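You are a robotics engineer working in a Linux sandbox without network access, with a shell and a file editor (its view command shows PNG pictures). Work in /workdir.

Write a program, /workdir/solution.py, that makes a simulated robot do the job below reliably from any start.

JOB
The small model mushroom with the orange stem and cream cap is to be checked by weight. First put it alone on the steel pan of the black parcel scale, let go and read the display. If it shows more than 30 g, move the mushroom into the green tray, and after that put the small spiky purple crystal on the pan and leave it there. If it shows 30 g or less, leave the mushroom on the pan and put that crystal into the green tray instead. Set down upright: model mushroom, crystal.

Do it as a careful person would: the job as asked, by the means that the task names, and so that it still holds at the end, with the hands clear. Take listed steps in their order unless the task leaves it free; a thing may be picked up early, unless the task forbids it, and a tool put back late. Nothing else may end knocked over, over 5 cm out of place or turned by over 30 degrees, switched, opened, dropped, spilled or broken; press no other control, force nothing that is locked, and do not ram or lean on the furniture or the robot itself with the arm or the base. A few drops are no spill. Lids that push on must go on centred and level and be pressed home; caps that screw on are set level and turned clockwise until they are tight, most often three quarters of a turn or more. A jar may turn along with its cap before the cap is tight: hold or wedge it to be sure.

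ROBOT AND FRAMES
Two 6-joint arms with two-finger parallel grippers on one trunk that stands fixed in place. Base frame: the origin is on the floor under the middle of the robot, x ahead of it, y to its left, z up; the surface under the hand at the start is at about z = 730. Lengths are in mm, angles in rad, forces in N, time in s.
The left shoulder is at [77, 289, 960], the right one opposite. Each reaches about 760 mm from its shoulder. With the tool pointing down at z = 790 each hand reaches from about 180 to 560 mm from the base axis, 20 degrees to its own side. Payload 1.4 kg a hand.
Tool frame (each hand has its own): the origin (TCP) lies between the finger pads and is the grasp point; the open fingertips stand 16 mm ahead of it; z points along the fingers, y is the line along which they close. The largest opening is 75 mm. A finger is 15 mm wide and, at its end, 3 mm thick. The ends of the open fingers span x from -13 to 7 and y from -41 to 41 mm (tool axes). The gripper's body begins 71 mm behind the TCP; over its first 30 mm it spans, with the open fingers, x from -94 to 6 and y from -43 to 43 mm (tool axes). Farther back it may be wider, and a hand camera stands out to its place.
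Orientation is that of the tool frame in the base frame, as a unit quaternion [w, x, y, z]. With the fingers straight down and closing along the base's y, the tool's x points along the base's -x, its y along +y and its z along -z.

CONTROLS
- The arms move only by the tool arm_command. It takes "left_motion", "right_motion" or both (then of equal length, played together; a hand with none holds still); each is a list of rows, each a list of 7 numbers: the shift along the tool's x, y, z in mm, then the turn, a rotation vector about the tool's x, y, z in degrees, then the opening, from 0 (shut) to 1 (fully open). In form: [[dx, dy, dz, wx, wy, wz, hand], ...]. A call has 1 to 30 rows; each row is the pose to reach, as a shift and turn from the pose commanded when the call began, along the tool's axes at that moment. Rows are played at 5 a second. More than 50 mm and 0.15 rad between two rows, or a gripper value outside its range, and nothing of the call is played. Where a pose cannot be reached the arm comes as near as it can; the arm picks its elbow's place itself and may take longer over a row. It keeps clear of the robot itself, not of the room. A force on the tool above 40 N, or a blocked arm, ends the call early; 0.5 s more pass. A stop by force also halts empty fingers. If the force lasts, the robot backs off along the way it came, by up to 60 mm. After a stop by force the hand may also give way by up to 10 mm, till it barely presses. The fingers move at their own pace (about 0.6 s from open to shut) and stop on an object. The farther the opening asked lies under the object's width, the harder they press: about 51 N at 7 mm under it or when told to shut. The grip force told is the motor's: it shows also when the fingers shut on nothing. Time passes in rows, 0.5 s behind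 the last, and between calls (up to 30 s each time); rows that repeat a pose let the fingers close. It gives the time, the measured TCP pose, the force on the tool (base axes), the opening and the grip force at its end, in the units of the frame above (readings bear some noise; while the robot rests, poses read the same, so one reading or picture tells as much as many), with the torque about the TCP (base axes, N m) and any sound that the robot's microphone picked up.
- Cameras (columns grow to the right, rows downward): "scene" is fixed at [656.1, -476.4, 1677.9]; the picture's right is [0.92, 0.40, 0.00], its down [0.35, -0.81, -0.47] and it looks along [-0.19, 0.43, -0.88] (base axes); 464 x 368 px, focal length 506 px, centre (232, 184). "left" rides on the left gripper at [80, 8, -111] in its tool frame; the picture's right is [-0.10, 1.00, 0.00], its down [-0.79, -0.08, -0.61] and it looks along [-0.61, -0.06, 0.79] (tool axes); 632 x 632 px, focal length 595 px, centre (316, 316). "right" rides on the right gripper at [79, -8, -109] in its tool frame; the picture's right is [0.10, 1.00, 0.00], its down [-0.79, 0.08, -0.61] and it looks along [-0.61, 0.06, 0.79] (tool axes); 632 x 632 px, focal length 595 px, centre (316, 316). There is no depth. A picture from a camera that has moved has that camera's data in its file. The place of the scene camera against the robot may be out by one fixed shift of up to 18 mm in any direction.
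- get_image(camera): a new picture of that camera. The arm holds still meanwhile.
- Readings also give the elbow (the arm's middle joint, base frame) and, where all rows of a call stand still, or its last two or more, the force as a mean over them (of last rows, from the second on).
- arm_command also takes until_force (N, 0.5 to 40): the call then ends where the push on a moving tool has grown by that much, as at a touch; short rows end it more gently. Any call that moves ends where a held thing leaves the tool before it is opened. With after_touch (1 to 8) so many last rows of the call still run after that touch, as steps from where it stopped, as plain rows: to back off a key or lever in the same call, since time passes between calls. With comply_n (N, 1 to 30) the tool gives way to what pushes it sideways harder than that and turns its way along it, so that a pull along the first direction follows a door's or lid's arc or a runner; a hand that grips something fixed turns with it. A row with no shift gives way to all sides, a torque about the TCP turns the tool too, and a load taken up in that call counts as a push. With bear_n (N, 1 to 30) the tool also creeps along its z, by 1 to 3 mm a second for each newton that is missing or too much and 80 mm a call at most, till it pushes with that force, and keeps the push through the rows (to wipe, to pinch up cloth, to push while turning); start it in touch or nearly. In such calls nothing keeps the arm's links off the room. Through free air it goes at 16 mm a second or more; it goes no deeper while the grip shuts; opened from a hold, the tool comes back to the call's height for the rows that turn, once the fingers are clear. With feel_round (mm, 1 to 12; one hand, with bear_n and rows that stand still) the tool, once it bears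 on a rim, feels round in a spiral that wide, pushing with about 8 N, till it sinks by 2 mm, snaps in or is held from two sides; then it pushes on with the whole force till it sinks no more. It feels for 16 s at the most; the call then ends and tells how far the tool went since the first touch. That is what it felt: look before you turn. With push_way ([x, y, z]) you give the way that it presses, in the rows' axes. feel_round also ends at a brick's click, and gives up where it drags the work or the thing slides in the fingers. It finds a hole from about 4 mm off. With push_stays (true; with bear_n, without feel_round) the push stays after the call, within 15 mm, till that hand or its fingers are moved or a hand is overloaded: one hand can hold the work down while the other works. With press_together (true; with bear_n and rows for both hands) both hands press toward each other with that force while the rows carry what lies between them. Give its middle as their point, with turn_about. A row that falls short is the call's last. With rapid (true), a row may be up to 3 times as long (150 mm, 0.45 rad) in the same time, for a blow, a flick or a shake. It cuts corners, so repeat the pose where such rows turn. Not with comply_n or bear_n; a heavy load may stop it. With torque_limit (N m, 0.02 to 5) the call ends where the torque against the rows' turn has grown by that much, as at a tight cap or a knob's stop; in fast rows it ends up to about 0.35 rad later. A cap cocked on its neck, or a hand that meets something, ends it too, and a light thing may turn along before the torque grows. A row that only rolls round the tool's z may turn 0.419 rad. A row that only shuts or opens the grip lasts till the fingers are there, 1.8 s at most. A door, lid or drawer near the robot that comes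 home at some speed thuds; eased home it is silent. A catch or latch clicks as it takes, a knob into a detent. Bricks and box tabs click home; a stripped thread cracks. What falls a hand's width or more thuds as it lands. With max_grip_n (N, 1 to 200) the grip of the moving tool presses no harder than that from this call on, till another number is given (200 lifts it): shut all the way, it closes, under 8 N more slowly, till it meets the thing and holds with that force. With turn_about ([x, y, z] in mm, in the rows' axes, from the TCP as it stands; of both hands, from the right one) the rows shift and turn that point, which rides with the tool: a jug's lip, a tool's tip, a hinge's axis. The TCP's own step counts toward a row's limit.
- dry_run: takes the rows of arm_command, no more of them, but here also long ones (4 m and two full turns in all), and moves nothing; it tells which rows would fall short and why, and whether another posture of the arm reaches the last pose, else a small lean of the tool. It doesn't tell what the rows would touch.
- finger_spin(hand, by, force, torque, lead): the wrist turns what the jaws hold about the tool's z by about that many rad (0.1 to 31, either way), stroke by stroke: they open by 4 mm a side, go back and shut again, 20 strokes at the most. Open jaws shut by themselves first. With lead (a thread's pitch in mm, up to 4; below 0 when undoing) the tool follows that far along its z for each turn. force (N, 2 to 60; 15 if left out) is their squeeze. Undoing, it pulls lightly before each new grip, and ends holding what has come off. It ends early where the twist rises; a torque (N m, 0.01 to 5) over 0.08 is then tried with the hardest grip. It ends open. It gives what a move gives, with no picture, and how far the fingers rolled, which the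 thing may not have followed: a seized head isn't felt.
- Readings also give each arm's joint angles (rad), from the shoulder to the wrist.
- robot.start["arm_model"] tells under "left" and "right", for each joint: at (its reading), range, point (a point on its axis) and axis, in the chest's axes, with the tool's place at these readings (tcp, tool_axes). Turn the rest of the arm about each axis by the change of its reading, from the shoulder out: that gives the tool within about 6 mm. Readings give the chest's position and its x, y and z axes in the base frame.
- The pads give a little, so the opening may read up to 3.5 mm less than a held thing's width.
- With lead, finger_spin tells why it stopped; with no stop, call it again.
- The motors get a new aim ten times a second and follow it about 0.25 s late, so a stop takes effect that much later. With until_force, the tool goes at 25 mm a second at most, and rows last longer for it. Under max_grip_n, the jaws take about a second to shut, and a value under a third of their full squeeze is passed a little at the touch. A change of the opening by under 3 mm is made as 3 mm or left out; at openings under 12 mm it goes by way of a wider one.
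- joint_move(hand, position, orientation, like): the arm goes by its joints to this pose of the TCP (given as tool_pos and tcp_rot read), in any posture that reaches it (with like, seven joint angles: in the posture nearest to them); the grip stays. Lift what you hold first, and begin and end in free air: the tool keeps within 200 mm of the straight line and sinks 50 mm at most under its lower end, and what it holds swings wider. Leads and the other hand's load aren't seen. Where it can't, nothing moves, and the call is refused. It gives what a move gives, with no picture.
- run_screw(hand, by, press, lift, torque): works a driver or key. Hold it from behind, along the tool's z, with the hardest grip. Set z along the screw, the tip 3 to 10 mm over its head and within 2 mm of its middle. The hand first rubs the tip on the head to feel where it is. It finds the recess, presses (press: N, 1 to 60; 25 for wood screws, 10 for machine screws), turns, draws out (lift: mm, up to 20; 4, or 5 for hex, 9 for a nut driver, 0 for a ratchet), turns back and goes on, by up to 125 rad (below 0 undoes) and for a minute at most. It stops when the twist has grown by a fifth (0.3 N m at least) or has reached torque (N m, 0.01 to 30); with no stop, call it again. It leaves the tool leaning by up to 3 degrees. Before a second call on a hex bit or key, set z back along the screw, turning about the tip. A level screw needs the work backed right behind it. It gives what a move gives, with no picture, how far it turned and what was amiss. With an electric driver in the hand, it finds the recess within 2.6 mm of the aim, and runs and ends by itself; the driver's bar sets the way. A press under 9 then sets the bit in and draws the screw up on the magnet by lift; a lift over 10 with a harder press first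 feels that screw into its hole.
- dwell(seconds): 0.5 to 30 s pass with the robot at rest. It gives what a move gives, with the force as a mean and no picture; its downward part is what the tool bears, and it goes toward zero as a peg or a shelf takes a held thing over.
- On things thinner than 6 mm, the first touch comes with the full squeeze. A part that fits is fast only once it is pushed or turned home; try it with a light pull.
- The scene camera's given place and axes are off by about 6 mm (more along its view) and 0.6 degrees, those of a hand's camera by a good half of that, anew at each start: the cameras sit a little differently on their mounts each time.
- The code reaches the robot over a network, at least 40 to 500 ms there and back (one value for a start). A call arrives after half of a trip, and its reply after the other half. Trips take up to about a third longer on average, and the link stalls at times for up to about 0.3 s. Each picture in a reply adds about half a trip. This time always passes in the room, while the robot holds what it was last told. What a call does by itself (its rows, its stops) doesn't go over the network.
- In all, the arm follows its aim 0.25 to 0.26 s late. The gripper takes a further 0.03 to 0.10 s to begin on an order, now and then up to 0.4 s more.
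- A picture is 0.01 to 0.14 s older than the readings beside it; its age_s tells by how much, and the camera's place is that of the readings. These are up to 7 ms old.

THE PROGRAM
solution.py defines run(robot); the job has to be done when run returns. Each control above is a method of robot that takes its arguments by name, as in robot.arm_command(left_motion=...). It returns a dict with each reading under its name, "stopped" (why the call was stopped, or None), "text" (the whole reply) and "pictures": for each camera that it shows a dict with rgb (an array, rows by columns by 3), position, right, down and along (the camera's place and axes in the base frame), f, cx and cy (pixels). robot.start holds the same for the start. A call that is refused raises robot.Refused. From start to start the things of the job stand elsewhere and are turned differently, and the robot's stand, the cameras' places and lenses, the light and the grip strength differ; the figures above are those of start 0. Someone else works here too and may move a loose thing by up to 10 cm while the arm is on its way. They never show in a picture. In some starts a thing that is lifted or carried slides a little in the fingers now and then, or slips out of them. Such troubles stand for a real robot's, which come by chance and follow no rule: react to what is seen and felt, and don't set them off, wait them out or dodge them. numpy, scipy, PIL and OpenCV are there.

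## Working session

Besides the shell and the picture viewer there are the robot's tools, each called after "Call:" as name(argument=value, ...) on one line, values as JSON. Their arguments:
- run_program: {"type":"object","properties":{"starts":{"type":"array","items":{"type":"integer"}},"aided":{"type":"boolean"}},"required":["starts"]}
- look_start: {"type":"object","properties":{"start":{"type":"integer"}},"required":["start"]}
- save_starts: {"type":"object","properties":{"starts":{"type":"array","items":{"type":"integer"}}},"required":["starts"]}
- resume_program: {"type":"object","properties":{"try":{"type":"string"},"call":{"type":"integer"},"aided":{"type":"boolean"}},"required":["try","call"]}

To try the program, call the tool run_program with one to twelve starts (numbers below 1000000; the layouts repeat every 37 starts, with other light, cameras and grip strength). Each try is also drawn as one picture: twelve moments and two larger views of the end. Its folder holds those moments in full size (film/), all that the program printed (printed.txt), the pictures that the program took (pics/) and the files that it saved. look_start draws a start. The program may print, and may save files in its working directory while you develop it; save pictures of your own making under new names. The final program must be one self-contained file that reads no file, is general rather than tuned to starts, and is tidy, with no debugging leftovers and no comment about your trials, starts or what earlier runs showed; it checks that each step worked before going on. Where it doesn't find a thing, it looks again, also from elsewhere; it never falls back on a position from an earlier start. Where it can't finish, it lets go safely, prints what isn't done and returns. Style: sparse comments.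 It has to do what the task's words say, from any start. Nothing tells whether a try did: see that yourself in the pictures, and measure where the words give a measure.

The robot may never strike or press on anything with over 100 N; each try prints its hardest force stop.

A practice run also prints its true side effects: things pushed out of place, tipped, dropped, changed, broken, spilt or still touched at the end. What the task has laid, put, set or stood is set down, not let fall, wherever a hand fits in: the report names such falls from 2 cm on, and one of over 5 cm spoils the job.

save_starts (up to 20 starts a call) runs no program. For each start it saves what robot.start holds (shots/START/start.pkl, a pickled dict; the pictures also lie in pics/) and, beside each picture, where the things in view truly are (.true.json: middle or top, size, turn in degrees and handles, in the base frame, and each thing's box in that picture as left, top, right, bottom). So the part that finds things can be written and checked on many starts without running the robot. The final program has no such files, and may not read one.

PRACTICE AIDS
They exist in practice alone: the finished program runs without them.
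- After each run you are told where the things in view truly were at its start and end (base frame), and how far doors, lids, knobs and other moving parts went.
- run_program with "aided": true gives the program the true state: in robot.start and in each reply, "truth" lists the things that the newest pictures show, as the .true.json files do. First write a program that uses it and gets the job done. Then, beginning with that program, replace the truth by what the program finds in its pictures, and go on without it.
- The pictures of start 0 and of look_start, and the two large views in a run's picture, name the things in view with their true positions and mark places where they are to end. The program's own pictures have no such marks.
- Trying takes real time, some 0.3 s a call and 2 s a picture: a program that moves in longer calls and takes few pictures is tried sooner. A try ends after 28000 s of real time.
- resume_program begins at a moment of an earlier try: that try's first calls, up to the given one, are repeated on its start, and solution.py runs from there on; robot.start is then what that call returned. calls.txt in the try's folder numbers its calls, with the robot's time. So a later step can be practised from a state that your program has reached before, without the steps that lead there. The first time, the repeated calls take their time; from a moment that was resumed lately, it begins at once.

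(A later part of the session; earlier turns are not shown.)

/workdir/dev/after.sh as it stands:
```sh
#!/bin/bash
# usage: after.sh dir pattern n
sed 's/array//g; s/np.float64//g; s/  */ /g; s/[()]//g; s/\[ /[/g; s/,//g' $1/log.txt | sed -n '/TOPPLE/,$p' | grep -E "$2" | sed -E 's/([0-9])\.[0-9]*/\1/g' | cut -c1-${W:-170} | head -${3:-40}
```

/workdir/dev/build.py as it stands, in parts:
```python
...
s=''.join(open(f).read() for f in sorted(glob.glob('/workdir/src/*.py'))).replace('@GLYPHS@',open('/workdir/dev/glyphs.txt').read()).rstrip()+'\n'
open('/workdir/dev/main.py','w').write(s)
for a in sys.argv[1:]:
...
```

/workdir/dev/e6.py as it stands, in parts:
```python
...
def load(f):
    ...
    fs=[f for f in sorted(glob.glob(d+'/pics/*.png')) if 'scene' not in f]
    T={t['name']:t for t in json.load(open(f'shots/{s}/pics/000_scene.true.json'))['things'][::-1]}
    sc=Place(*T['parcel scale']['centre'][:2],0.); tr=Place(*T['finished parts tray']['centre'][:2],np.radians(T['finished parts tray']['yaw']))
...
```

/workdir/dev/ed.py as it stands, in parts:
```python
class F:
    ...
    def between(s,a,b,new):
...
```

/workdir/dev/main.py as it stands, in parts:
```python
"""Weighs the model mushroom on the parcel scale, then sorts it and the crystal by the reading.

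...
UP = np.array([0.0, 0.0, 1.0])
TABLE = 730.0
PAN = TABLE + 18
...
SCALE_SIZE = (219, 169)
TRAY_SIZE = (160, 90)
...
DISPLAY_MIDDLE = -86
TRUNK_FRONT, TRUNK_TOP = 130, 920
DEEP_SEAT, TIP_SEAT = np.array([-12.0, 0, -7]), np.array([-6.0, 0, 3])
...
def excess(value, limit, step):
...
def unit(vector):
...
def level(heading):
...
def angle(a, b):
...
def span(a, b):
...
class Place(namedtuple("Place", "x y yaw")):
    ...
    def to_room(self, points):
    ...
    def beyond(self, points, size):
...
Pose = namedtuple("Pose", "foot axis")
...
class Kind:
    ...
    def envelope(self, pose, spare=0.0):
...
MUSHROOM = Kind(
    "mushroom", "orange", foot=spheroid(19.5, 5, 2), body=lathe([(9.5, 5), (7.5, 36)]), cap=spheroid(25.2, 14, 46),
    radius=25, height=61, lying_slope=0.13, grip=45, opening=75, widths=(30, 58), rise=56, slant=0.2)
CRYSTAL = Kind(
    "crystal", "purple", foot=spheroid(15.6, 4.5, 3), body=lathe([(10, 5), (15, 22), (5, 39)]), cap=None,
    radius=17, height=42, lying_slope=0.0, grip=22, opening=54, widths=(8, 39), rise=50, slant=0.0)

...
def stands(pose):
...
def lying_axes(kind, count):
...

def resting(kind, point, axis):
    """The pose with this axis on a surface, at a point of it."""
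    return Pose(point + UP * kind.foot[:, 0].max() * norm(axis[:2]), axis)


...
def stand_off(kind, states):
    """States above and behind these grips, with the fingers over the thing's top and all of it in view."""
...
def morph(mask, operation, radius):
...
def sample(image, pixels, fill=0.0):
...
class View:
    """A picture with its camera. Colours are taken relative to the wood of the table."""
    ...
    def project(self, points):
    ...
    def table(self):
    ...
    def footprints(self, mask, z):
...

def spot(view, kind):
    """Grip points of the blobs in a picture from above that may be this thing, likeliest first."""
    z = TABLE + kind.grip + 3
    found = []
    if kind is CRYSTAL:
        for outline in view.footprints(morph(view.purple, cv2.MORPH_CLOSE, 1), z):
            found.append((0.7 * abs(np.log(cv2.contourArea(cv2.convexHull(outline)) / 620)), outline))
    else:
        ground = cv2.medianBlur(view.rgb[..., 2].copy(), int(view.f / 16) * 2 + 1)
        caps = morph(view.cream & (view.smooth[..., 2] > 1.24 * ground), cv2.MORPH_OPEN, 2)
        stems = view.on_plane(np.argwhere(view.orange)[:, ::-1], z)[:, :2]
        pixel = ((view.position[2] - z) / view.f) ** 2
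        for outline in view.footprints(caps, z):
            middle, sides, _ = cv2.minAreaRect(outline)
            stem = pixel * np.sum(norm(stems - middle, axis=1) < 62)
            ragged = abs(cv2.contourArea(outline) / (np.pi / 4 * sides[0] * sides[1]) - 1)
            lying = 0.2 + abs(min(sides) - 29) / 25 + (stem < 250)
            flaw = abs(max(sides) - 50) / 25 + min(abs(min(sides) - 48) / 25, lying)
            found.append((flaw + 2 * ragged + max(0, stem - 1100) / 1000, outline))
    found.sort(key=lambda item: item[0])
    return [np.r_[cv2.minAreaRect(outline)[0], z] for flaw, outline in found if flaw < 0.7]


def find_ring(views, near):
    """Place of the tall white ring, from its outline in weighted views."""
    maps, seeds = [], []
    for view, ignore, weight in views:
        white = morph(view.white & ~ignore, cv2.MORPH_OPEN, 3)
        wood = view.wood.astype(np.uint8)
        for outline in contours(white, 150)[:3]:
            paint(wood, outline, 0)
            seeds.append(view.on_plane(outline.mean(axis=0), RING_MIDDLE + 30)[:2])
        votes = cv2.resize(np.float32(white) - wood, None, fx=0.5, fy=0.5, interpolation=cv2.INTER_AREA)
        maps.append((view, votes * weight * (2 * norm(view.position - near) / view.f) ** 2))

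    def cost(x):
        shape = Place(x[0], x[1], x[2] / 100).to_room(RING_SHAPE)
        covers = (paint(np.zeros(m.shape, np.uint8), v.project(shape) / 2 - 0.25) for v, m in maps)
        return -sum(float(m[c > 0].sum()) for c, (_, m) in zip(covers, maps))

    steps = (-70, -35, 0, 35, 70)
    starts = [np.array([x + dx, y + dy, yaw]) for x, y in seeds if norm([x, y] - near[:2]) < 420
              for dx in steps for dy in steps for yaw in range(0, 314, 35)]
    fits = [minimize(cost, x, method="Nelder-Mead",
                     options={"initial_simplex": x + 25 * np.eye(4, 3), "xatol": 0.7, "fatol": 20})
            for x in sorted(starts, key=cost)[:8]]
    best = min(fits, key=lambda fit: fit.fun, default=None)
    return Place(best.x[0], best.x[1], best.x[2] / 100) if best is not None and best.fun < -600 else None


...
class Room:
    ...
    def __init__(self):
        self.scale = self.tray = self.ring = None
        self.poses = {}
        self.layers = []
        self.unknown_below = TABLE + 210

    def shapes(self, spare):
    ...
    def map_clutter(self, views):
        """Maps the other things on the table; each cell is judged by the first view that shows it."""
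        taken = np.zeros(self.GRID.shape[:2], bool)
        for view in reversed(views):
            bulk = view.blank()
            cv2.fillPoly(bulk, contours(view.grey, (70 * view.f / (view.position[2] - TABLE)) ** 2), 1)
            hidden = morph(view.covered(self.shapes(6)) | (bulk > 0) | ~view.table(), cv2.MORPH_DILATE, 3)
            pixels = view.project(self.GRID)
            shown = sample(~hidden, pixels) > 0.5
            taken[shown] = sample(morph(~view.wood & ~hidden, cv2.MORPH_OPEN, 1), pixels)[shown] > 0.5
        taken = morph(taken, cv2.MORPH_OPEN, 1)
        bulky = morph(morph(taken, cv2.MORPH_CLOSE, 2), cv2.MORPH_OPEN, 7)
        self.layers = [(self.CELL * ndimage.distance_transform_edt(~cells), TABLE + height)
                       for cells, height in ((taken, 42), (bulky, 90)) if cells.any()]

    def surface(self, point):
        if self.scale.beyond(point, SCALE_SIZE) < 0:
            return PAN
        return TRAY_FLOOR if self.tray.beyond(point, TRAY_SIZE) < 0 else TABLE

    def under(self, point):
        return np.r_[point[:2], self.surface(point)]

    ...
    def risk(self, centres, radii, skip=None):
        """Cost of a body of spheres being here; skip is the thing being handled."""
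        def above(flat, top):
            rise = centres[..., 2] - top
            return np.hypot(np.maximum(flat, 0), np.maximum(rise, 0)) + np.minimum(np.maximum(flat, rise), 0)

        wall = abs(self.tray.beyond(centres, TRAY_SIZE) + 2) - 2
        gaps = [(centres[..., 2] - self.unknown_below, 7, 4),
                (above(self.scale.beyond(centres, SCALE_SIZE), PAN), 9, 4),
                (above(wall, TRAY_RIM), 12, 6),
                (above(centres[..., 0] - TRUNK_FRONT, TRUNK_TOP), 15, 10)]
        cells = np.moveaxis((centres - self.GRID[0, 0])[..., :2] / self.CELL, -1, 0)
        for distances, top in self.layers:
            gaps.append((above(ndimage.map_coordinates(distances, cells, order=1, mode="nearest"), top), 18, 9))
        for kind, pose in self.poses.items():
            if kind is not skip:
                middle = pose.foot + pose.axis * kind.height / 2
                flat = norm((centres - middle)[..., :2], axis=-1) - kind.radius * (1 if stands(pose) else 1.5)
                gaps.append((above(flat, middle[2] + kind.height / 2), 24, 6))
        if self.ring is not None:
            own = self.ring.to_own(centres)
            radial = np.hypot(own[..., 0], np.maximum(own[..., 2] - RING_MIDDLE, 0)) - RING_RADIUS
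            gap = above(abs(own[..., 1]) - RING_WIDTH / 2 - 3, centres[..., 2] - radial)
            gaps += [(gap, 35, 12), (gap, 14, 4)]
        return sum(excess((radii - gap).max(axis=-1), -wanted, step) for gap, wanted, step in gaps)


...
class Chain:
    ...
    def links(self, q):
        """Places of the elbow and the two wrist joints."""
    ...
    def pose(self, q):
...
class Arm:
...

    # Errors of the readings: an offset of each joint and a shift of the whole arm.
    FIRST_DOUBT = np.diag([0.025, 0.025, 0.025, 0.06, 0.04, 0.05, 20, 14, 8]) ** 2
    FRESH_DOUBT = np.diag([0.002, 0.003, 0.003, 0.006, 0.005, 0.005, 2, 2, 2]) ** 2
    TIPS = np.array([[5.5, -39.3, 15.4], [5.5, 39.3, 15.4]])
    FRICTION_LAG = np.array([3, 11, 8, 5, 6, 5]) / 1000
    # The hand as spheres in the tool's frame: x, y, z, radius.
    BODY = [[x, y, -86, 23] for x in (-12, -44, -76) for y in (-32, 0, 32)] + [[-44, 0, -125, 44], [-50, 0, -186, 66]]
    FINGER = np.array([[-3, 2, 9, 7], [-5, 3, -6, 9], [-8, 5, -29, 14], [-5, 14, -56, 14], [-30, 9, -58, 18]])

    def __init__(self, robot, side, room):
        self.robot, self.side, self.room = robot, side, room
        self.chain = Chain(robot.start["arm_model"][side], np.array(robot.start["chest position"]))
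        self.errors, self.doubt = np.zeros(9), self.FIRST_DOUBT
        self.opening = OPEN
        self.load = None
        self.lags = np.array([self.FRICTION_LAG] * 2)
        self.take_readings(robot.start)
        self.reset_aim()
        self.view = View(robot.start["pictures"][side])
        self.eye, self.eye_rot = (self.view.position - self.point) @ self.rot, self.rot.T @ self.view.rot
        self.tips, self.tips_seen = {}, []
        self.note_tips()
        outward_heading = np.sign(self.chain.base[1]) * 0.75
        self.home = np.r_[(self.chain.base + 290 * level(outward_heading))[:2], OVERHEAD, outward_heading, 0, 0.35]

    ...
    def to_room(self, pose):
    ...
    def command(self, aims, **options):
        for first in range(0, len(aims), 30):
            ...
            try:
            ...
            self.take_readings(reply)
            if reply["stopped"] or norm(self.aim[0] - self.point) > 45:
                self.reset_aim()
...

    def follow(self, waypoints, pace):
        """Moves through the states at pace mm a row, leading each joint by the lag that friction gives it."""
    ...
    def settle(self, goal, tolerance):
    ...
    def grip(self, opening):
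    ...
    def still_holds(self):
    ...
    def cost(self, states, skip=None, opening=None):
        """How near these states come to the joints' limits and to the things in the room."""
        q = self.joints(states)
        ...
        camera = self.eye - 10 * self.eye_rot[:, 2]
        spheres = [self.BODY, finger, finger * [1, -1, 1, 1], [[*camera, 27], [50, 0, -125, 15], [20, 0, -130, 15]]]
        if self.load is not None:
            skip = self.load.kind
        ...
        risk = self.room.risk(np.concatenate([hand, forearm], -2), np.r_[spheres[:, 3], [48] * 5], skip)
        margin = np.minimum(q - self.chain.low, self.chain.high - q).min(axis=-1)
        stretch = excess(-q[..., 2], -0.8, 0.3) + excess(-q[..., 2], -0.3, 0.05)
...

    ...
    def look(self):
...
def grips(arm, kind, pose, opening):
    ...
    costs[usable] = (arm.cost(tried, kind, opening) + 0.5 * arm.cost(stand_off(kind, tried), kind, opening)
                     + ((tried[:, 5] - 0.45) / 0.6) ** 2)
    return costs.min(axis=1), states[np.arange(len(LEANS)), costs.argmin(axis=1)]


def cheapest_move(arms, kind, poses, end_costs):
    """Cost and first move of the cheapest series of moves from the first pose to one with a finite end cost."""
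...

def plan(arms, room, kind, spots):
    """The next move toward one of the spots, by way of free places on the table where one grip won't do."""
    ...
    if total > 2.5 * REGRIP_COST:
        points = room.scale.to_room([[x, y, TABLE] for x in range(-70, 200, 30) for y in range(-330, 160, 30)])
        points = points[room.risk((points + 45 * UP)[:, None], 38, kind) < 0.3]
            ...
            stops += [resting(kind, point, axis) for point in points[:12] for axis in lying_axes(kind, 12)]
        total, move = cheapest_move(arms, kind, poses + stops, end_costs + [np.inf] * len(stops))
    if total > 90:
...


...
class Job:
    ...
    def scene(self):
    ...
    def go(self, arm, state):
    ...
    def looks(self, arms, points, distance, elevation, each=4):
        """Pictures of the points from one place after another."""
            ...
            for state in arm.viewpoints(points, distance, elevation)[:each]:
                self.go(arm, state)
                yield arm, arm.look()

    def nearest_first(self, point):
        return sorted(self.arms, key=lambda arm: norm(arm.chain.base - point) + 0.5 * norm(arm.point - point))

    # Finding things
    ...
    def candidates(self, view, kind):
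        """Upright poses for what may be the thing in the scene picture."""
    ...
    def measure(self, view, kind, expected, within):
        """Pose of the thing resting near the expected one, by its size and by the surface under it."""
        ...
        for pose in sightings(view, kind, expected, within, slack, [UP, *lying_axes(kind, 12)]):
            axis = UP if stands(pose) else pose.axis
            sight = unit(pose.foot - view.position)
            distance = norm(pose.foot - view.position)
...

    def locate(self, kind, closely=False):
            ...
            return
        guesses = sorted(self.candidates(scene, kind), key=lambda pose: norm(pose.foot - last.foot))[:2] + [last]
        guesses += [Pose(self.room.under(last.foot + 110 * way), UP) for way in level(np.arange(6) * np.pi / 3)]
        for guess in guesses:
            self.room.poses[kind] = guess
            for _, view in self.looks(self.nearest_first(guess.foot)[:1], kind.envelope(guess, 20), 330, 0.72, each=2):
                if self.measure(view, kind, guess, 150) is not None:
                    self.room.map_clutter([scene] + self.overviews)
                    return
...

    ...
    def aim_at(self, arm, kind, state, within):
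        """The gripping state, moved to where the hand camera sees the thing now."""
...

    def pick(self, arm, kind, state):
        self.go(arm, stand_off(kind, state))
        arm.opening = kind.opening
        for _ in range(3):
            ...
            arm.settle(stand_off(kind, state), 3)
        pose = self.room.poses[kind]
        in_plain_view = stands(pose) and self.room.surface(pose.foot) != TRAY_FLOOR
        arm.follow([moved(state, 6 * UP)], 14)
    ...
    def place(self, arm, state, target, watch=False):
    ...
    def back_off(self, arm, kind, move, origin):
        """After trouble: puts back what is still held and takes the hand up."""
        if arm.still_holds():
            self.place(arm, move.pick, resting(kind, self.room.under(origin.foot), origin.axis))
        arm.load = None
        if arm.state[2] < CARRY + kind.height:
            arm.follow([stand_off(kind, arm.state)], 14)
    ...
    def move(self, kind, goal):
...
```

View /tmp/m.png

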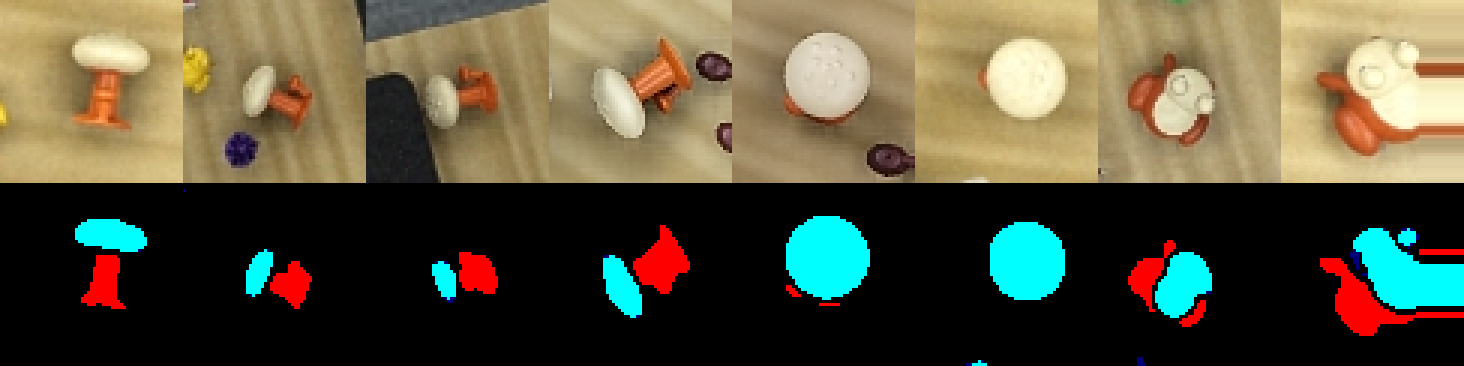

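```bash
cd /workdir && cat > /tmp/p.py <<'EOF'
import sys; sys.path.insert(0,'dev')
from ed import F
with F('src/1_base.py') as f:
    f.r("TRUNK_FRONT, TRUNK_TOP = 130, 920","TRUNK_FRONT, TRUNK_TOP = 150, 920")
    f.r("lying_slope=0.0,","lying_slope=-0.06,")
    f.r("lying_slope=0.13,","lying_slope=0.1,")
with F('src/2_view.py') as f:
    f.r("""            lying = 0.2 + abs(min(sides) - 29) / 25 + (stem < 250)
            flaw = abs(max(sides) - 50) / 25 + min(abs(min(sides) - 48) / 25, lying)
            found.append((flaw + 2 * ragged + max(0, stem - 1100) / 1000, outline))
""","""            flaw = (abs(max(sides) - 50) + abs(min(sides) - 48)) / 25
            found.append((flaw + 2 * ragged + max(0, stem - 700) / 1000, outline))
""")
    f.r("that may be this thing, likeliest first","that may be this thing standing, likeliest first")
with F('src/3_arm.py') as f:
    f.r("        self.layers = []\n","        self.layers = []\n        self.inland = None\n")
    f.r("""                       for cells, height in ((taken, 42), (bulky, 90)) if cells.any()]
""","""                       for cells, height in ((taken, 42), (bulky, 90)) if cells.any()]
        self.inland = morph(sample(views[0].table(), views[0].project(self.GRID)) > 0.5, cv2.MORPH_ERODE, 15)

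    def free_points(self, kind):
        \"\"\"Points of the table where the thing may be left for a moment.\"\"\"
        points = self.GRID[::8, ::8][self.inland[::8, ::8]] * [1, 1, 0] + TABLE * UP
        points = points[self.risk((points + 45 * UP)[:, None], 38, kind) < 0.3]
        return points[(self.scale.beyond(points, SCALE_SIZE) > 50) & (self.tray.beyond(points, TRAY_SIZE) > 50)]
""")
    f.r("TRUNK_TOP), 15, 10)]","TRUNK_TOP), 18, 5)]")
    f.r("""            if reply["stopped"] or norm(self.aim[0] - self.point) > 45:""","""            if reply["stopped"] or "out of reach" in reply["text"] or norm(self.aim[0] - self.point) > 45:""")
    f.r("""        margin = np.minimum(q - self.chain.low""","""        upper_arm = np.linspace(self.chain.base, links[..., 0, :], 6, axis=-2) + self.errors[6:]
        risk += excess(-norm(upper_arm - hand[..., :1, :], axis=-1).min(axis=-1), -100, 7)
        margin = np.minimum(q - self.chain.low""")
    f.r("""        spheres = [self.BODY, finger, finger * [1, -1, 1, 1], [[*camera, 27], [50, 0, -125, 15], [20, 0, -130, 15]]]
""","""        spheres = [[*camera, 27], self.BRACKET, self.BODY, finger, finger * [1, -1, 1, 1]]
""")
    f.r("    FINGER = np.array(","    BRACKET = [[50, 0, -125, 15], [20, 0, -130, 15]]\n    FINGER = np.array(")
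    f.r("to the joints' limits and to the things in the room","to the joints' limits, the robot itself and the things in the room")
    f.r("""        self.load = None
        self.lags""","""        self.load = None
        self.failed_grips = []
        self.lags""")
with F('src/4_job.py') as f:
    f.r("""                     + ((tried[:, 5] - 0.45) / 0.6) ** 2)
""","""                     + ((tried[:, 5] - 0.45) / 0.6) ** 2 + sum(2 * (span(tried, old) < 70) for old in arm.failed_grips))
""")
    f.between("        points = room.scale.to_room([[x, y, TABLE] for x in range(-70","        total, move = cheapest_move(arms, kind, poses + stops","""        points = room.free_points(kind)
        stops = [Pose(point, UP) for point in nearest(points, np.zeros(3), 30)]
        if not stands(poses[0]):
            middles = np.vstack([nearest(points, arm.chain.base + [300, 0, 0], 12)[::2] for arm in arms])
            stops += [Pose(middle, UP) for middle in middles]
            stops += [resting(kind, middle - kind.height / 2 * axis * [1, 1, 0], axis)
                      for middle in middles for axis in lying_axes(kind, 12)]
""")
    f.r("def plan(arms","""def nearest(points, target, count):
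    return points[np.argsort(norm((points - target)[:, :2], axis=1))[:count]]


def plan(arms""")
    f.r("""                self.go(arm, state)
                yield arm, arm.look()
""","""                try:
                    self.go(arm, state)
                except Trouble:
                    continue
                yield arm, arm.look()
""")
    f.r("""        guesses = sorted(self.candidates(scene, kind), key=lambda pose: norm(pose.foot - last.foot))[:2] + [last]
        guesses += [Pose(self.room.under(last.foot + 110 * way), UP) for way in level(np.arange(6) * np.pi / 3)]
        for guess in guesses:
            self.room.poses[kind] = guess
            for _, view in self.looks(self.nearest_first(guess.foot)[:1], kind.envelope(guess, 20), 330, 0.72, each=2):
                if self.measure(view, kind, guess, 150) is not None:
""","""        blobs = [pose.foot for pose in self.candidates(scene, kind)]
        blobs += [np.r_[outline.mean(axis=0), TABLE] for outline in scene.footprints(getattr(scene, kind.colour), PAN + 10)
                  if 300 < cv2.contourArea(outline) < 1300 and np.ptp(outline, axis=0).max() < 58]
        around = last.foot + 110 * level(np.arange(6) * np.pi / 3)
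        for point in [*nearest(np.reshape(blobs, (-1, 3)), last.foot, 2), last.foot, *around]:
            guess = self.room.poses[kind] = Pose(self.room.under(point), UP)
            for _, view in self.looks(self.nearest_first(point)[:1], kind.envelope(guess, 20), 330, 0.72, each=2):
                if self.measure(view, kind, guess, 150) is not None:
""")
    f.r("""            axis = UP if stands(pose) else pose.axis
""","""            axis = settled_axis(kind, pose)
""")
    f.between("        self.go(arm, stand_off(kind, state))\n","        pose = self.room.poses[kind]\n        in_plain_view","""        tilt = self.viewing_tilt(arm, kind, state)
        self.go(arm, stand_off(kind, np.r_[state[:5], tilt]))
        arm.opening = kind.opening
        for _ in range(3):
            state = self.aim_at(arm, kind, state, 35)
            above = stand_off(kind, np.r_[state[:5], tilt])
            if norm((above - arm.state)[:3]) < 5 and abs(arm.width - kind.opening) < 4:
                break
            arm.follow([above], 14)
            arm.settle(above, 3)
        if abs(tilt - state[5]) > 0.01:
            arm.follow([stand_off(kind, state)], 20)
            arm.settle(stand_off(kind, state), 3)
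""")
    f.r("    def pick(self","""    def viewing_tilt(self, arm, kind, state):
        \"\"\"The tilt to look with before a grip. A lying thing is best seen from above.\"\"\"
        if stands(self.room.poses[kind]):
            return state[5]
        tilts = np.linspace(state[5], 0, 6)
        costs = arm.cost(stand_off(kind, np.array([np.r_[state[:5], tilt] for tilt in tilts])), kind)
        return tilts[np.argmin(costs + (tilts / 0.25) ** 2)]

    def pick(self""")
    f.r("""        if arm.still_holds():
            self.place(arm, move.pick, resting(kind, self.room.under(origin.foot), origin.axis))
        arm.load = None
""","""        if arm.load is None:
            arm.failed_grips.append(move.pick)
        elif arm.still_holds():
            self.place(arm, move.pick, resting(kind, self.room.under(origin.foot), origin.axis))
        else:
            self.room.poses[kind] = Pose(self.room.under(arm.state[:3]), UP)
        arm.load = None
""")
with F('src/1_base.py') as f:
    f.r("def resting(","""def settled_axis(kind, pose):
    \"\"\"The axis of the thing standing or lying flat, unless it clearly leans on something.\"\"\"
    if stands(pose):
        return UP
    flat = unit(unit(pose.axis * [1, 1, 0]) + kind.lying_slope * UP)
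    return flat if angle(flat, pose.axis) < 0.25 else pose.axis


def resting(""")
EOF
python3 /tmp/p.py && python3 dev/build.py dbg topple && sed -n '/^def plan/,/return move/p' src/4_job.py && cat > dev/e22.py <<'EOF'
import sys; sys.path.insert(0,'dev')
from e6 import *
src=open('dev/main.py').read(); a=src.index('def spot'); b=src.index('def find_ring')
exec(src[a:b].replace("return [np.r_[cv2.minAreaRect(outline)[0], z] for flaw, outline in found if flaw < 0.7]","return [(flaw,np.array(cv2.minAreaRect(outline)[0])) for flaw, outline in found]"))
T=[];Fl=[]
for f in sorted(glob.glob('shots/*/pics/000_scene.png')):
    t=[t for t in json.load(open(f[:-4]+'.true.json'))['things'] if t['name']=='model mushroom']
    if not t: continue
    r=spot(View(load(f)),MUSHROOM); p=t[0]['centre'][:2]
    T.append((round(float(min([x for x,m in r if norm(m-p)<30],default=9)),2),f.split('/')[1])); Fl.append(round(float(min([x for x,m in r if norm(m-p)>30 and m[0]<850],default=9)),2))
print(sorted(T)[-10:],sorted(Fl)[:8])
EOF
python3 dev/e22.py
```

```text
def plan(arms, room, kind, spots):
    """The next move toward one of the spots, by way of free places on the table where one grip won't do."""
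    poses = [room.poses[kind]] + [Pose(point, UP) for point, _ in spots]
    end_costs = [np.inf] + [cost for _, cost in spots]
    total, move = cheapest_move(arms, kind, poses, end_costs)
    if total > 2.5 * REGRIP_COST:
        points = room.free_points(kind)
        stops = [Pose(point, UP) for point in nearest(points, np.zeros(3), 30)]
        if not stands(poses[0]):
            middles = np.vstack([nearest(points, arm.chain.base + [300, 0, 0], 12)[::2] for arm in arms])
            stops += [Pose(middle, UP) for middle in middles]
            stops += [resting(kind, middle - kind.height / 2 * axis * [1, 1, 0], axis)
                      for middle in middles for axis in lying_axes(kind, 12)]
        total, move = cheapest_move(arms, kind, poses + stops, end_costs + [np.inf] * len(stops))
    if total > 90:
        raise Trouble(f"there is no safe way to move the {kind.name}")
    return move
[(0.3, '40'), (0.31, '25'), (0.32, '18'), (0.32, '48'), (0.39, '37'), (0.4, '41'), (0.43, '43'), (0.52, '44'), (0.67, '8'), (2.55, '45')] [0.32, 0.47, 0.48, 0.5, 0.67, 0.74, 0.81, 0.84]
```

Call:
run_program(starts=[40,41,42,43], aided=true)

```text
start 40: the program ran to its end; ended at 304 s after 181 calls; force stops 0; side effects: none; picture: runs/019_start40/film.png
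truly, at the start (base frame, mm): model mushroom middle [532.0, -228.0, 761.0], turned -139.0 degrees; parcel scale pan top [468.0, 90.0, 748.0], turned -90.0 degrees; finished parts tray middle [664.0, 168.0, 740.0], turned -151.0 degrees; model crystal middle [374.0, -64.0, 751.0], turned -20.0 degrees; parcel scale tare button middle [364.0, 35.0, 749.0], slid to -0.0 (shut 0.0, open 2.0); ring diorama middle [450.0, -365.0, 829.0], turned -142.0 degrees; parcel scale middle [450.0, 90.0, 739.0], turned -90.0 degrees; model cat middle [370.0, -268.0, 750.0], turned -126.0 degrees; model turtle middle [386.0, -208.0, 738.0], turned -121.0 degrees; model penguin middle [385.0, -150.0, 747.0], turned -144.0 degrees; model frog middle [450.0, -160.0, 745.0], turned -142.0 degrees
truly, at the end (base frame, mm): model mushroom middle [667.0, 166.0, 765.0], turned -23.0 degrees; parcel scale pan top [468.0, 90.0, 748.0], turned -90.0 degrees; finished parts tray middle [664.0, 168.0, 740.0], turned -151.0 degrees; model crystal middle [476.0, 95.0, 769.0], turned -14.0 degrees; ring diorama middle [450.0, -365.0, 829.0], turned -142.0 degrees; model cat middle [370.0, -268.0, 750.0], turned -126.0 degrees; model turtle middle [386.0, -208.0, 738.0], turned -121.0 degrees
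truly, parts that move: parcel scale tare button slides from 0 (shut) to 2 (open) mm: -0 at the start, -0 to -0 on the way, -0 at the end; first jointed lizard sixth link turns from -30 (shut) to 30 (open) degrees: -14 at the start, -14 to -14 on the way, -14 at the end; first jointed lizard fifth link turns from -30 (shut) to 30 (open) degrees: -22 at the start, -22 to -22 on the way, -22 at the end; first jointed lizard fourth link turns from -30 (shut) to 30 (open) degrees: -16 at the start, -16 to -16 on the way, -16 at the end; first jointed lizard third link turns from -30 (shut) to 30 (open) degrees: 8 at the start, 8 to 8 on the way, 8 at the end; first jointed lizard second link turns from -30 (shut) to 30 (open) degrees: 18 at the start, 18 to 18 on the way, 18 at the end; second jointed lizard sixth link turns from -30 (shut) to 30 (open) degrees: -14 at the start, -14 to -14 on the way, -14 at the end; first jointed lizard first link turns from -30 (shut) to 30 (open) degrees: 14 at the start, 14 to 14 on the way, 14 at the end
The display shows 55 g.
Trying again: laid on its side.
Trying again: the mushroom is not where it was set down.
Trying again: the mushroom is not where it was.
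Done.

start 41: the program ran to its end; ended at 278 s after 141 calls; force stops 0; side effects: mushroom tipped; picture: runs/019_start41/film.png
truly, at the start (base frame, mm): model mushroom middle [505.0, -232.0, 761.0], turned -160.0 degrees; parcel scale pan top [418.0, 90.0, 748.0], turned -90.0 degrees; finished parts tray middle [621.0, 33.0, 740.0], turned 134.0 degrees; model crystal middle [470.0, -121.0, 751.0], turned -19.0 degrees; ring diorama middle [400.0, -365.0, 829.0], turned -142.0 degrees; parcel scale tare button middle [314.0, 35.0, 749.0], slid to -0.0 (shut 0.0, open 2.0); parcel scale middle [400.0, 90.0, 739.0], turned -90.0 degrees; model cat middle [319.0, -268.0, 750.0], turned -126.0 degrees; model penguin middle [335.0, -150.0, 747.0], turned -144.0 degrees; model turtle middle [336.0, -208.0, 738.0], turned -121.0 degrees; model frog middle [400.0, -160.0, 745.0], turned -142.0 degrees; first jointed lizard sixth link middle [560.0, -248.0, 735.0], turned to -14.0 degrees (shut -30.0, open 30.0); second jointed lizard sixth link middle [595.0, -280.0, 735.0], turned to -14.0 degrees (shut -30.0, open 30.0); second jointed lizard fifth link middle [622.0, -279.0, 735.0], turned to -22.0 degrees (shut -30.0, open 30.0)
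truly, at the end (base frame, mm): model mushroom middle [410.0, -26.0, 753.0], turned -89.0 degrees; parcel scale pan top [415.0, 90.0, 748.0], turned -92.0 degrees; finished parts tray middle [621.0, 33.0, 740.0], turned 134.0 degrees; model crystal middle [470.0, -121.0, 751.0], turned -19.0 degrees; ring diorama middle [400.0, -365.0, 829.0], turned -142.0 degrees; model cat middle [319.0, -268.0, 750.0], turned -126.0 degrees; model turtle middle [336.0, -208.0, 738.0], turned -121.0 degrees; model penguin middle [335.0, -150.0, 747.0], turned -144.0 degrees
truly, parts that move: parcel scale tare button slides from 0 (shut) to 2 (open) mm: -0 at the start, -0 to -0 on the way, -0 at the end; first jointed lizard sixth link turns from -30 (shut) to 30 (open) degrees: -14 at the start, -14 to -14 on the way, -14 at the end; second jointed lizard sixth link turns from -30 (shut) to 30 (open) degrees: -14 at the start, -14 to -14 on the way, -14 at the end; second jointed lizard fifth link turns from -30 (shut) to 30 (open) degrees: -22 at the start, -22 to -22 on the way, -22 at the end; first jointed lizard fifth link turns from -30 (shut) to 30 (open) degrees: -22 at the start, -22 to -22 on the way, -22 at the end; first jointed lizard fourth link turns from -30 (shut) to 30 (open) degrees: -16 at the start, -16 to -16 on the way, -16 at the end; first jointed lizard third link turns from -30 (shut) to 30 (open) degrees: 8 at the start, 8 to 8 on the way, 8 at the end; first jointed lizard second link turns from -30 (shut) to 30 (open) degrees: 18 at the start, 18 to 18 on the way, 18 at the end
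Trying again: laid on its side.
Trying again: the left arm stopped: it fell short.
Trying again: the right arm stopped: it fell short.
Trying again: the left arm stopped: it fell short.
Trying again: the right arm stopped: it fell short.
Trying again: the left arm stopped: it fell short.
Trying again: the right arm stopped: it fell short.
Trying again: the left arm stopped: it fell short.
Stopped because the mushroom could not be brought to the pan. Not done: weighing the mushroom; putting the mushroom and the crystal where the weight says.

start 42: the program ran to its end; ended at 236 s after 167 calls; force stops 0; side effects: scale tare was pressed out of turn; picture: runs/019_start42/film.png
truly, at the start (base frame, mm): model mushroom middle [563.0, -235.0, 761.0], turned -171.0 degrees; parcel scale pan top [468.0, 90.0, 748.0], turned -90.0 degrees; finished parts tray middle [655.0, 105.0, 740.0], turned 112.0 degrees; model crystal middle [416.0, -32.0, 751.0], turned 120.0 degrees; parcel scale tare button middle [364.0, 35.0, 749.0], slid to -0.0 (shut 0.0, open 2.0); parcel scale middle [450.0, 90.0, 739.0], turned -90.0 degrees; ring diorama middle [450.0, -365.0, 829.0], turned -142.0 degrees; model penguin middle [385.0, -150.0, 747.0], turned -144.0 degrees; model cat middle [369.0, -268.0, 750.0], turned -126.0 degrees; model frog middle [450.0, -160.0, 745.0], turned -142.0 degrees; model turtle middle [386.0, -208.0, 738.0], turned -121.0 degrees
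truly, at the end (base frame, mm): model mushroom middle [661.0, 103.0, 765.0], turned -56.0 degrees; parcel scale pan top [463.0, 68.0, 748.0], turned -75.0 degrees; finished parts tray middle [655.0, 105.0, 740.0], turned 112.0 degrees; model crystal middle [389.0, 29.0, 769.0], turned 98.0 degrees; ring diorama middle [450.0, -365.0, 829.0], turned -142.0 degrees; model cat middle [369.0, -268.0, 750.0], turned -126.0 degrees; model turtle middle [386.0, -208.0, 738.0], turned -121.0 degrees; model penguin middle [385.0, -150.0, 747.0], turned -144.0 degrees
truly, parts that move: parcel scale tare button slides from 0 (shut) to 2 (open) mm: -0 at the start, -0 to 0.5 on the way, -0 at the end; first jointed lizard sixth link turns from -30 (shut) to 30 (open) degrees: -14 at the start, -14 to -14 on the way, -14 at the end; first jointed lizard fifth link turns from -30 (shut) to 30 (open) degrees: -22 at the start, -22 to -22 on the way, -22 at the end; first jointed lizard fourth link turns from -30 (shut) to 30 (open) degrees: -16 at the start, -16 to -16 on the way, -16 at the end; first jointed lizard third link turns from -30 (shut) to 30 (open) degrees: 8 at the start, 8 to 8 on the way, 8 at the end; first jointed lizard second link turns from -30 (shut) to 30 (open) degrees: 18 at the start, 18 to 18 on the way, 18 at the end; second jointed lizard sixth link turns from -30 (shut) to 30 (open) degrees: -14 at the start, -14 to -14 on the way, -14 at the end; second jointed lizard fifth link turns from -30 (shut) to 30 (open) degrees: -22 at the start, -22 to -22 on the way, -22 at the end
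The display shows 55 g.
Trying again: laid on its side.
Trying again: the left arm stopped: it fell short.
Stopped because the left arm stopped: it fell short. Not done: standing the crystal on the pan; the last check.

start 43: the program ran to its end; ended at 211 s after 124 calls; force stops 0; side effects: model crystal was let fall 2 cm into its place; picture: runs/019_start43/film.png
truly, at the start (base frame, mm): model mushroom middle [566.0, -160.0, 761.0], turned 62.0 degrees; parcel scale pan top [468.0, 140.0, 748.0], turned -90.0 degrees; finished parts tray middle [702.0, 152.0, 740.0], turned 68.0 degrees; model crystal middle [446.0, -36.0, 751.0], turned -18.0 degrees; ring diorama middle [450.0, -315.0, 829.0], turned -142.0 degrees; parcel scale tare button middle [364.0, 85.0, 749.0], slid to -0.0 (shut 0.0, open 2.0); parcel scale middle [450.0, 140.0, 739.0], turned -90.0 degrees; model penguin middle [385.0, -100.0, 747.0], turned -144.0 degrees; model cat middle [369.0, -218.0, 750.0], turned -126.0 degrees; model frog middle [450.0, -110.0, 745.0], turned -142.0 degrees; model turtle middle [386.0, -158.0, 738.0], turned -121.0 degrees
truly, at the end (base frame, mm): model mushroom middle [704.0, 152.0, 765.0], turned 147.0 degrees; parcel scale pan top [468.0, 140.0, 748.0], turned -90.0 degrees; finished parts tray middle [702.0, 152.0, 740.0], turned 68.0 degrees; model crystal middle [464.0, 128.0, 769.0], turned -10.0 degrees; ring diorama middle [450.0, -315.0, 829.0], turned -142.0 degrees; model cat middle [369.0, -218.0, 750.0], turned -126.0 degrees; model turtle middle [386.0, -158.0, 738.0], turned -121.0 degrees
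truly, parts that move: parcel scale tare button slides from 0 (shut) to 2 (open) mm: -0 at the start, -0 to -0 on the way, -0 at the end; first jointed lizard sixth link turns from -30 (shut) to 30 (open) degrees: -14 at the start, -14 to -14 on the way, -14 at the end; first jointed lizard fifth link turns from -30 (shut) to 30 (open) degrees: -22 at the start, -22 to -22 on the way, -22 at the end; first jointed lizard fourth link turns from -30 (shut) to 30 (open) degrees: -16 at the start, -16 to -16 on the way, -16 at the end; second jointed lizard sixth link turns from -30 (shut) to 30 (open) degrees: -14 at the start, -14 to -14 on the way, -14 at the end; first jointed lizard third link turns from -30 (shut) to 30 (open) degrees: 8 at the start, 8 to 8 on the way, 8 at the end; first jointed lizard second link turns from -30 (shut) to 30 (open) degrees: 18 at the start, 18 to 18 on the way, 18 at the end; second jointed lizard fifth link turns from -30 (shut) to 30 (open) degrees: -22 at the start, -22 to -22 on the way, -22 at the end
The display shows 55 g.
Trying again: laid on its side.
Done.
```

```bash
cd /workdir && W=150 dev/after.sh runs/019_start41 'TOPPLE|measure|cheapest|TROUBLE|follow|MOVED parcel scale \[|STOP' 44 | tail -n +7; echo; W=150 dev/after.sh runs/019_start42 'TOPPLE|measure|cheapest|follow|check_hold|grip|MOVED parcel scale \[|STOP' 42 | tail -n +7;  W=150 dev/after.sh runs/019_start40 'TOPPLE|measure mush|cheapest|TROUBLE|check_hold' 26
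```

```text
 85 #48 follow r to [324 -118 894 36 0 17] err [0 -0 1 -0 -0 -0] lead [1 3 -2] w 74
 85 #49 measure mushroom [444 -23 750] [-56 -3] exp [430 -29 730 ] true [410 -26 753] 84 -89
 85 #49 cheapest_move 29 'left' [393 -26 753 3 0  39] [429 98 796 -117 0  -45 ]
 85 #49 cheapest_move 29 'left' [393 -26 753 3 0  39] [429 98 796 -117 0  -45 ]
 93 #50 follow r to [272 -497 1010 -43 0 20] err [-0 0 -1 -0 -0 -0] lead [-0 -1 1] w 74
 97 #51 follow l to [382 -27 809 3 0 0 ] err [-0 1 1 -0 0 -0] lead [-1 -1 -3] w 74
 97 #52 measure mushroom [447 -26 752 ] [-56 -4] exp [444 -23 750] true [410 -26 753] 84 -89
 99 #53 follow l to [385 -31 811 4 0 0 ] err [0 -1 0 -0 -0 0 ] lead [-1 0 -4] w 74
 99 #54 measure mushroom [447 -26 751] [-56 -4] exp [447 -26 752 ] true [410 -26 753] 84 -89
102 #55 follow l to [328 -35 810 4 0 39] err [0 1 -2 0 0 -1] lead [-0 -1 4] w 74
103 #56 follow l to [328 -35 810 4 0 39] err [-0 1 -1 -0 -0 -0] lead [-0 -2 5] w 74
104 #57 follow l to [328 -35 810 4 0 39] err [1 -1 1 0 -0 0] lead [0 -4 0] w 74
106 #58 follow l to [396 -30 760 4 0 39] err [-1 -2 5 -0 -0 -0] lead [3 1 -7] w 74
107 #59 follow l to [396 -30 754 4 0 39] err [2 -4 11 -0 -0 0] lead [0 6 -18] w 74
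108 #60 follow l to [396 -30 754 4 0 39] err [5 -4 10 -0 -0 1] lead [-5 10 -28] w 74
109 #61 follow TROUBLE the left arm stopped: it fell short
109 #61 pick TROUBLE the left arm stopped: it fell short
112 #62 MOVED parcel scale [400 90 739] [398 91 739]
112 #62 follow TROUBLE the left arm stopped: it fell short
116 #63 follow l to [272 497 1010 43 0 20] err [0 0 -6 -0 -0 -1] lead [0 -0 3] w 74
120 #65 follow r to [324 -118 894 36 0 17] err [-1 0 0 -0 0 0] lead [3 2 -1 ] w 74
120 #66 measure mushroom [445 -23 750] [-56 -3] exp [430 -29 730 ] true [410 -26 753] 84 -89
120 #66 cheapest_move 29 'right' [393 -26 753 3 0  39] [415 72 796 -55 0  -45 ]
120 #66 cheapest_move 29 'right' [393 -26 753 3 0  39] [415 72 796 -55 0  -45 ]
126 #67 follow r to [382 -27 809 3 0 0 ] err [-1 -0 0 0 -0 0] lead [1 0 -2] w 74
126 #68 measure mushroom [445 -23 751] [-56 -4] exp [445 -23 750] true [410 -26 753] 84 -89
129 #69 follow TROUBLE the right arm stopped: it fell short
129 #69 pick TROUBLE the right arm stopped: it fell short
130 #70 follow TROUBLE the right arm stopped: it fell short
135 #71 follow r to [272 -497 1010 -43 0 20] err [-3 0 -2 0 0 0] lead [3 -1 1] w 74
139 #73 follow r to [324 -118 894 36 0 17] err [-1 -0 1 -0 -0 0] lead [4 3 -0] w 74
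139 #74 measure mushroom [444 -23 750] [-56 -3] exp [431 -29 730 ] true [410 -26 753] 84 -89
139 #74 cheapest_move 31 'left' [393 -26 753 3 0  39] [429 98 796 -117 0  -45 ]
139 #74 cheapest_move 31 'left' [393 -26 753 3 0  39] [429 98 796 -117 0  -45 ]
146 #75 follow r to [272 -497 1010 -43 0 20] err [-1 -0 -2 -0 0 0] lead [1 -1 1] w 74
151 #76 follow l to [382 -27 809 3 0 0 ] err [-2 -2 2 -0 -0 -0] lead [0 0 -5] w 74
151 #77 measure mushroom [446 -26 751] [-56 -4] exp [444 -23 750] true [410 -26 753] 84 -89
154 #78 follow TROUBLE the left arm stopped: it fell short

160 #119 grip 75 74 [437 -3 841]
165 #120 follow l to [272 497 1010 43 0 20] err [-0 -0 0 0 -0 -0] lead [1 1 -1] w 74
168 #122 follow r to [339 -173 885 26 0 17] err [-0 -2 -2 -0 0 -0] lead [2 4 0] w 75
168 #123 measure crystal [483 -102 742] [-55 13] exp [460 -104 730 ] true [453 -83 744] 94 69
168 #123 cheapest_move 18 'left' [456 -96 738 -13 0  48] [475 74 776 -116 0  -45 ]
168 #123 cheapest_move 18 'left' [456 -96 738 -13 0  48] [475 74 776 -116 0  -45 ]
174 #124 follow r to [272 -497 1010 -43 0 20] err [1 1 -1 -0 0 -0] lead [-1 -2 1] w 75
179 #125 follow l to [439 -92 788 -13 0 19] err [-0 0 2 -0 -0 -0] lead [-0 -0 -5] w 74
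179 #126 measure crystal [476 -108 751] [-56 9] exp [483 -102 742] true [453 -83 744] 94 69
180 #127 follow l to [431 -101 797 -9 0 19] err [-0 0 -0 0 0 0] lead [-0 -1 -4] w 58
180 #128 measure crystal [478 -109 750] [-56 9] exp [476 -108 751] true [453 -83 744] 94 69
181 #129 follow l to [433 -102 797 -9 0 19] err [0 1 0 0 -0 0] lead [0 -0 -4] w 53
181 #130 measure crystal [479 -107 750] [-56 9 ] exp [478 -109 750] true [453 -83 744] 94 69
184 #131 follow l to [396 -94 796 -9 0 48] err [-0 1 -3 0 0 -0] lead [0 -1 7] w 53
184 #132 follow l to [396 -94 796 -9 0 48] err [-0 0 0 -0 0 0] lead [0 -1 6] w 53
186 #133 follow l to [451 -103 752 -9 0 48] err [-0 -1 -0 -0 -0 0] lead [1 0 -4] w 53
187 #134 follow l to [451 -103 746 -9 0 48] err [-0 -1 2 -0 0 0] lead [1 2 -7] w 53
188 #135 follow l to [451 -103 746 -9 0 48] err [-0 -1 2 -0 -0 -0 ] lead [-0 6 -13] w 53
188 #136 follow l to [451 -103 746 -9 0 48] err [-0 -1 2 0 0 0] lead [0 9 -15 ] w 53
189 #137 follow l to [451 -103 746 -9 0 48] err [0 -1 2 -0 -0 0] lead [-0 10 -17] w 53
192 #138 grip 0 32 [453 -104 749 ]
193 #139 follow l to [453 -104 775 -9 -0 48] err [-0 5 -5 0 0 -0] lead [1 0 6] w 32
193 #140 check_hold grip in tool [2 0 -0] axis [-56 9] foot [472 -102 769] true [453 -80 763] 93 76
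202 #142 follow l to [468 74 793 -116 1 -45] err [-1 -1 -1 0 0 0] lead [1 3 -3] w 32
202 #143 check_hold grip in tool [2 -1 -2] axis [-8 2] foot [469 73 774] true [467 92 783] 1 25
204 #144 follow l to [471 74 791 -116 -7 -43] err [0 -0 1 -0 0 -0] lead [-0 2 -4] w 32
204 #145 check_hold grip in tool [13 -3 -8] axis [-4 17] foot [472 71 787] true [470 93 784] 8 25
206 #146 follow l to [468 77 779 -127 -11 -48] err [4 -5 5 0 2 0] lead [-3 2 -0] w 32
207 #147 follow l to [468 77 779 -127 -11 -48] err [3 -5 3 -0 2 0] lead [-8 7 -10] w 32
208 #148 follow l to [468 77 779 -127 -11 -48] err [4 -4 4 0 1 0] lead [-10 12 -12] w 32
209 #149 follow l to [468 77 779 -127 -11 -48] err [5 -4 4 -0 1 0] lead [-5 5 -6] w 32
209 #150 check_hold grip in tool [14 -5 -9] axis [-3 17] foot [475 68 781] true [474 92 776] 10 14
210 #151 follow l to [468 78 776 -127 -11 -48] err [5 -6 7 -0 1 -0] lead [-12 14 -20] w 32
211 #152 follow l to [468 78 776 -127 -11 -48] err [4 -5 6 -0 2 -0] lead [-17 20 -25] w 32
212 #153 follow l to [468 78 776 -127 -11 -48] err [4 -5 5 -0 2 -0] lead [-21 26 -29] w 32
213 #154 follow l to [468 78 776 -127 -11 -48] err [4 -5 4 0 1 0] lead [-17 22 -26] w 32
121 #71 TOPPLE mushroom [557 140 748 ] 193 [532 136 792 -36 44 71]
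147 #81 measure mushroom [556 289 748] [-56 -9] exp [547 279 730 ] true [523 269 753] 84 -85
147 #81 cheapest_move 966 'left' [516 282 758 -170 0  -29] [669 180 765 -23 0  55 ]
147 #81 cheapest_move 16 'left' [506 281  750 9 0  49] [399 279 776 61 0  -35 ]
153 #83 measure mushroom [557 290 749] [-56 -9] exp [556 289 748] true [523 269 753] 84 -85
167 #91 check_hold grip in tool [-6 -0 2] axis [-56 -9] foot [558 290 773] true [521 271 775] 83 -86
174 #93 check_hold grip in tool [-6 -0 2] axis [-0 -0] foot [402 295 754] true [398 278 787] 4 -48
176 #96 check_hold grip in tool [-6 -0 2] axis [0 -0] foot [400 291 741] true [396 276 775] 4 -47
190 #108 measure mushroom None exp [399 291 728] true [395 274 761] 0 -47
197 #112 measure mushroom [395 290 730 ] [0 0] exp [401 290 730 ] true [395 274 761] 0 -47
197 #112 cheapest_move 6 'left' [391 292 762  -26 0  40 ] [666 181 765 -23 0  40 ]
201 #114 measure mushroom [423 238 728] [0 0] exp [395 290 730 ] true [423 218 761] 0 -48
201 #114 pick TROUBLE the mushroom is not where it was
214 #120 measure mushroom [425 233 730] [0 0] exp [429 233 730 ] true [423 218 761] 0 -48
214 #120 cheapest_move 6 'left' [422 236 762 -47 0  40 ] [666 181 765 -23 0  40 ]
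219 #122 measure mushroom [426 236 728] [0 0] exp [425 233 730] true [423 218 761] 0 -48
223 #124 measure mushroom [426 234 728] [0 0] exp [426 236 728] true [423 218 761] 0 -48
226 #128 measure mushroom [426 233 728] [0 0] exp [426 234 728] true [423 218 761] 0 -48
232 #132 check_hold grip in tool [-10 0 -9] axis [0 0] foot [420 235 753] true [418 219 784] 1 -48
237 #134 check_hold grip in tool [-10 0 -9] axis [1 -1 ] foot [662 181 771] true [660 163 799] 1 -23
239 #136 check_hold grip in tool [-10 0 -9] axis [-0 0 ] foot [665 180 771] true [665 165 800] 0 -23
242 #139 check_hold grip in tool [-10 0 -8] axis [0 0] foot [661 180 737 ] true [661 166 767] 1 -23
252 #147 measure mushroom [669 179  735] [0 0] exp [667 179 736 ] true [667 166 765] 0 -23
258 #149 cheapest_move 6 'right' [376 -59 752 37 0  25 ] [471 96 770 43 0  25 ]
277 #163 check_hold grip in tool [-4 -0 -0] axis [1 1] foot [372 -58 756 ] true [373 -64 774] 0 -20
281 #165 check_hold grip in tool [-3 -0 -1] axis [-0 -0] foot [472 95 775] true [474 89 793] 2 -13
```

```bash
cd /workdir && python3 - <<'EOF'
import re,glob,numpy as np
R=[]
for d in sorted(glob.glob('runs/00[89]_*')+glob.glob('runs/01[1-5]_*')):
    for l in open(d+'/log.txt'):
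        if ' follow ' in l and 'lead' in l:
            x=[float(v) for v in re.findall(r'-?\d+\.\d*',l.split(' to ')[1])]
            R.append((np.linalg.norm(x[12:15]),d[5:],l.split()[1],x[:3],x[6:9],x[12:15]))
L=np.array([r[0] for r in R]); print(len(L),np.percentile(L,[50,90,97,99,99.7]))
for r in sorted(R)[-14:]: print(round(r[0],1),*r[1:])
EOF
```

```text
1919 [ 4.46542271 10.17732486 13.84237289 15.69797266 19.363706  ]
17.6 008_start12 #34 [421.8, 90.0, 814.4] [-3.7, -1.7, -4.0] [8.0, 5.3, 14.8]
17.8 015_start24 #82 [632.4, 131.1, 805.6] [-7.2, 4.1, -11.3] [7.5, -3.8, 15.7]
17.8 009_start11 #66 [415.2, 149.7, 818.3] [1.0, 1.1, 2.5] [5.1, 5.7, 16.1]
17.9 013_start26 #81 [669.0, 172.9, 803.5] [-6.9, 2.3, -12.0] [6.2, 1.0, 16.8]
18.1 013_start26 #42 [507.3, 135.7, 805.6] [-3.3, -1.5, -12.2] [2.1, 3.2, 17.7]
18.2 012_start26 #56 [643.6, -226.1, 821.3] [-1.2, -0.7, -9.0] [4.6, -0.8, 17.6]
18.3 013_start26 #44 [507.5, 136.4, 805.7] [-1.3, -0.9, -0.3] [4.9, 2.3, 17.5]
18.6 013_start14 #108 [491.8, -69.9, 782.0] [-2.3, 2.4, -7.2] [4.0, -5.7, 17.2]
21.8 012_start20 #88 [710.5, 204.5, 817.4] [1.7, 1.5, 3.9] [7.3, -3.4, 20.3]
22.3 012_start20 #82 [709.4, 204.6, 817.6] [-5.6, 2.5, -14.0] [8.1, -1.0, 20.7]
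23.6 012_start20 #83 [709.4, 204.6, 817.6] [-1.1, -1.6, -1.7] [8.0, -2.4, 22.1]
26.0 012_start20 #87 [710.5, 204.5, 817.4] [-1.5, -0.9, -3.6] [9.1, -2.5, 24.2]
27.3 014_start16 #253 [613.9, 53.2, 743.2] [4.8, 0.6, 4.4] [-11.4, 7.2, -23.7]
28.3 014_start16 #252 [613.9, 53.2, 743.2] [2.8, -2.6, 4.4] [-14.2, 3.4, -24.2]
```

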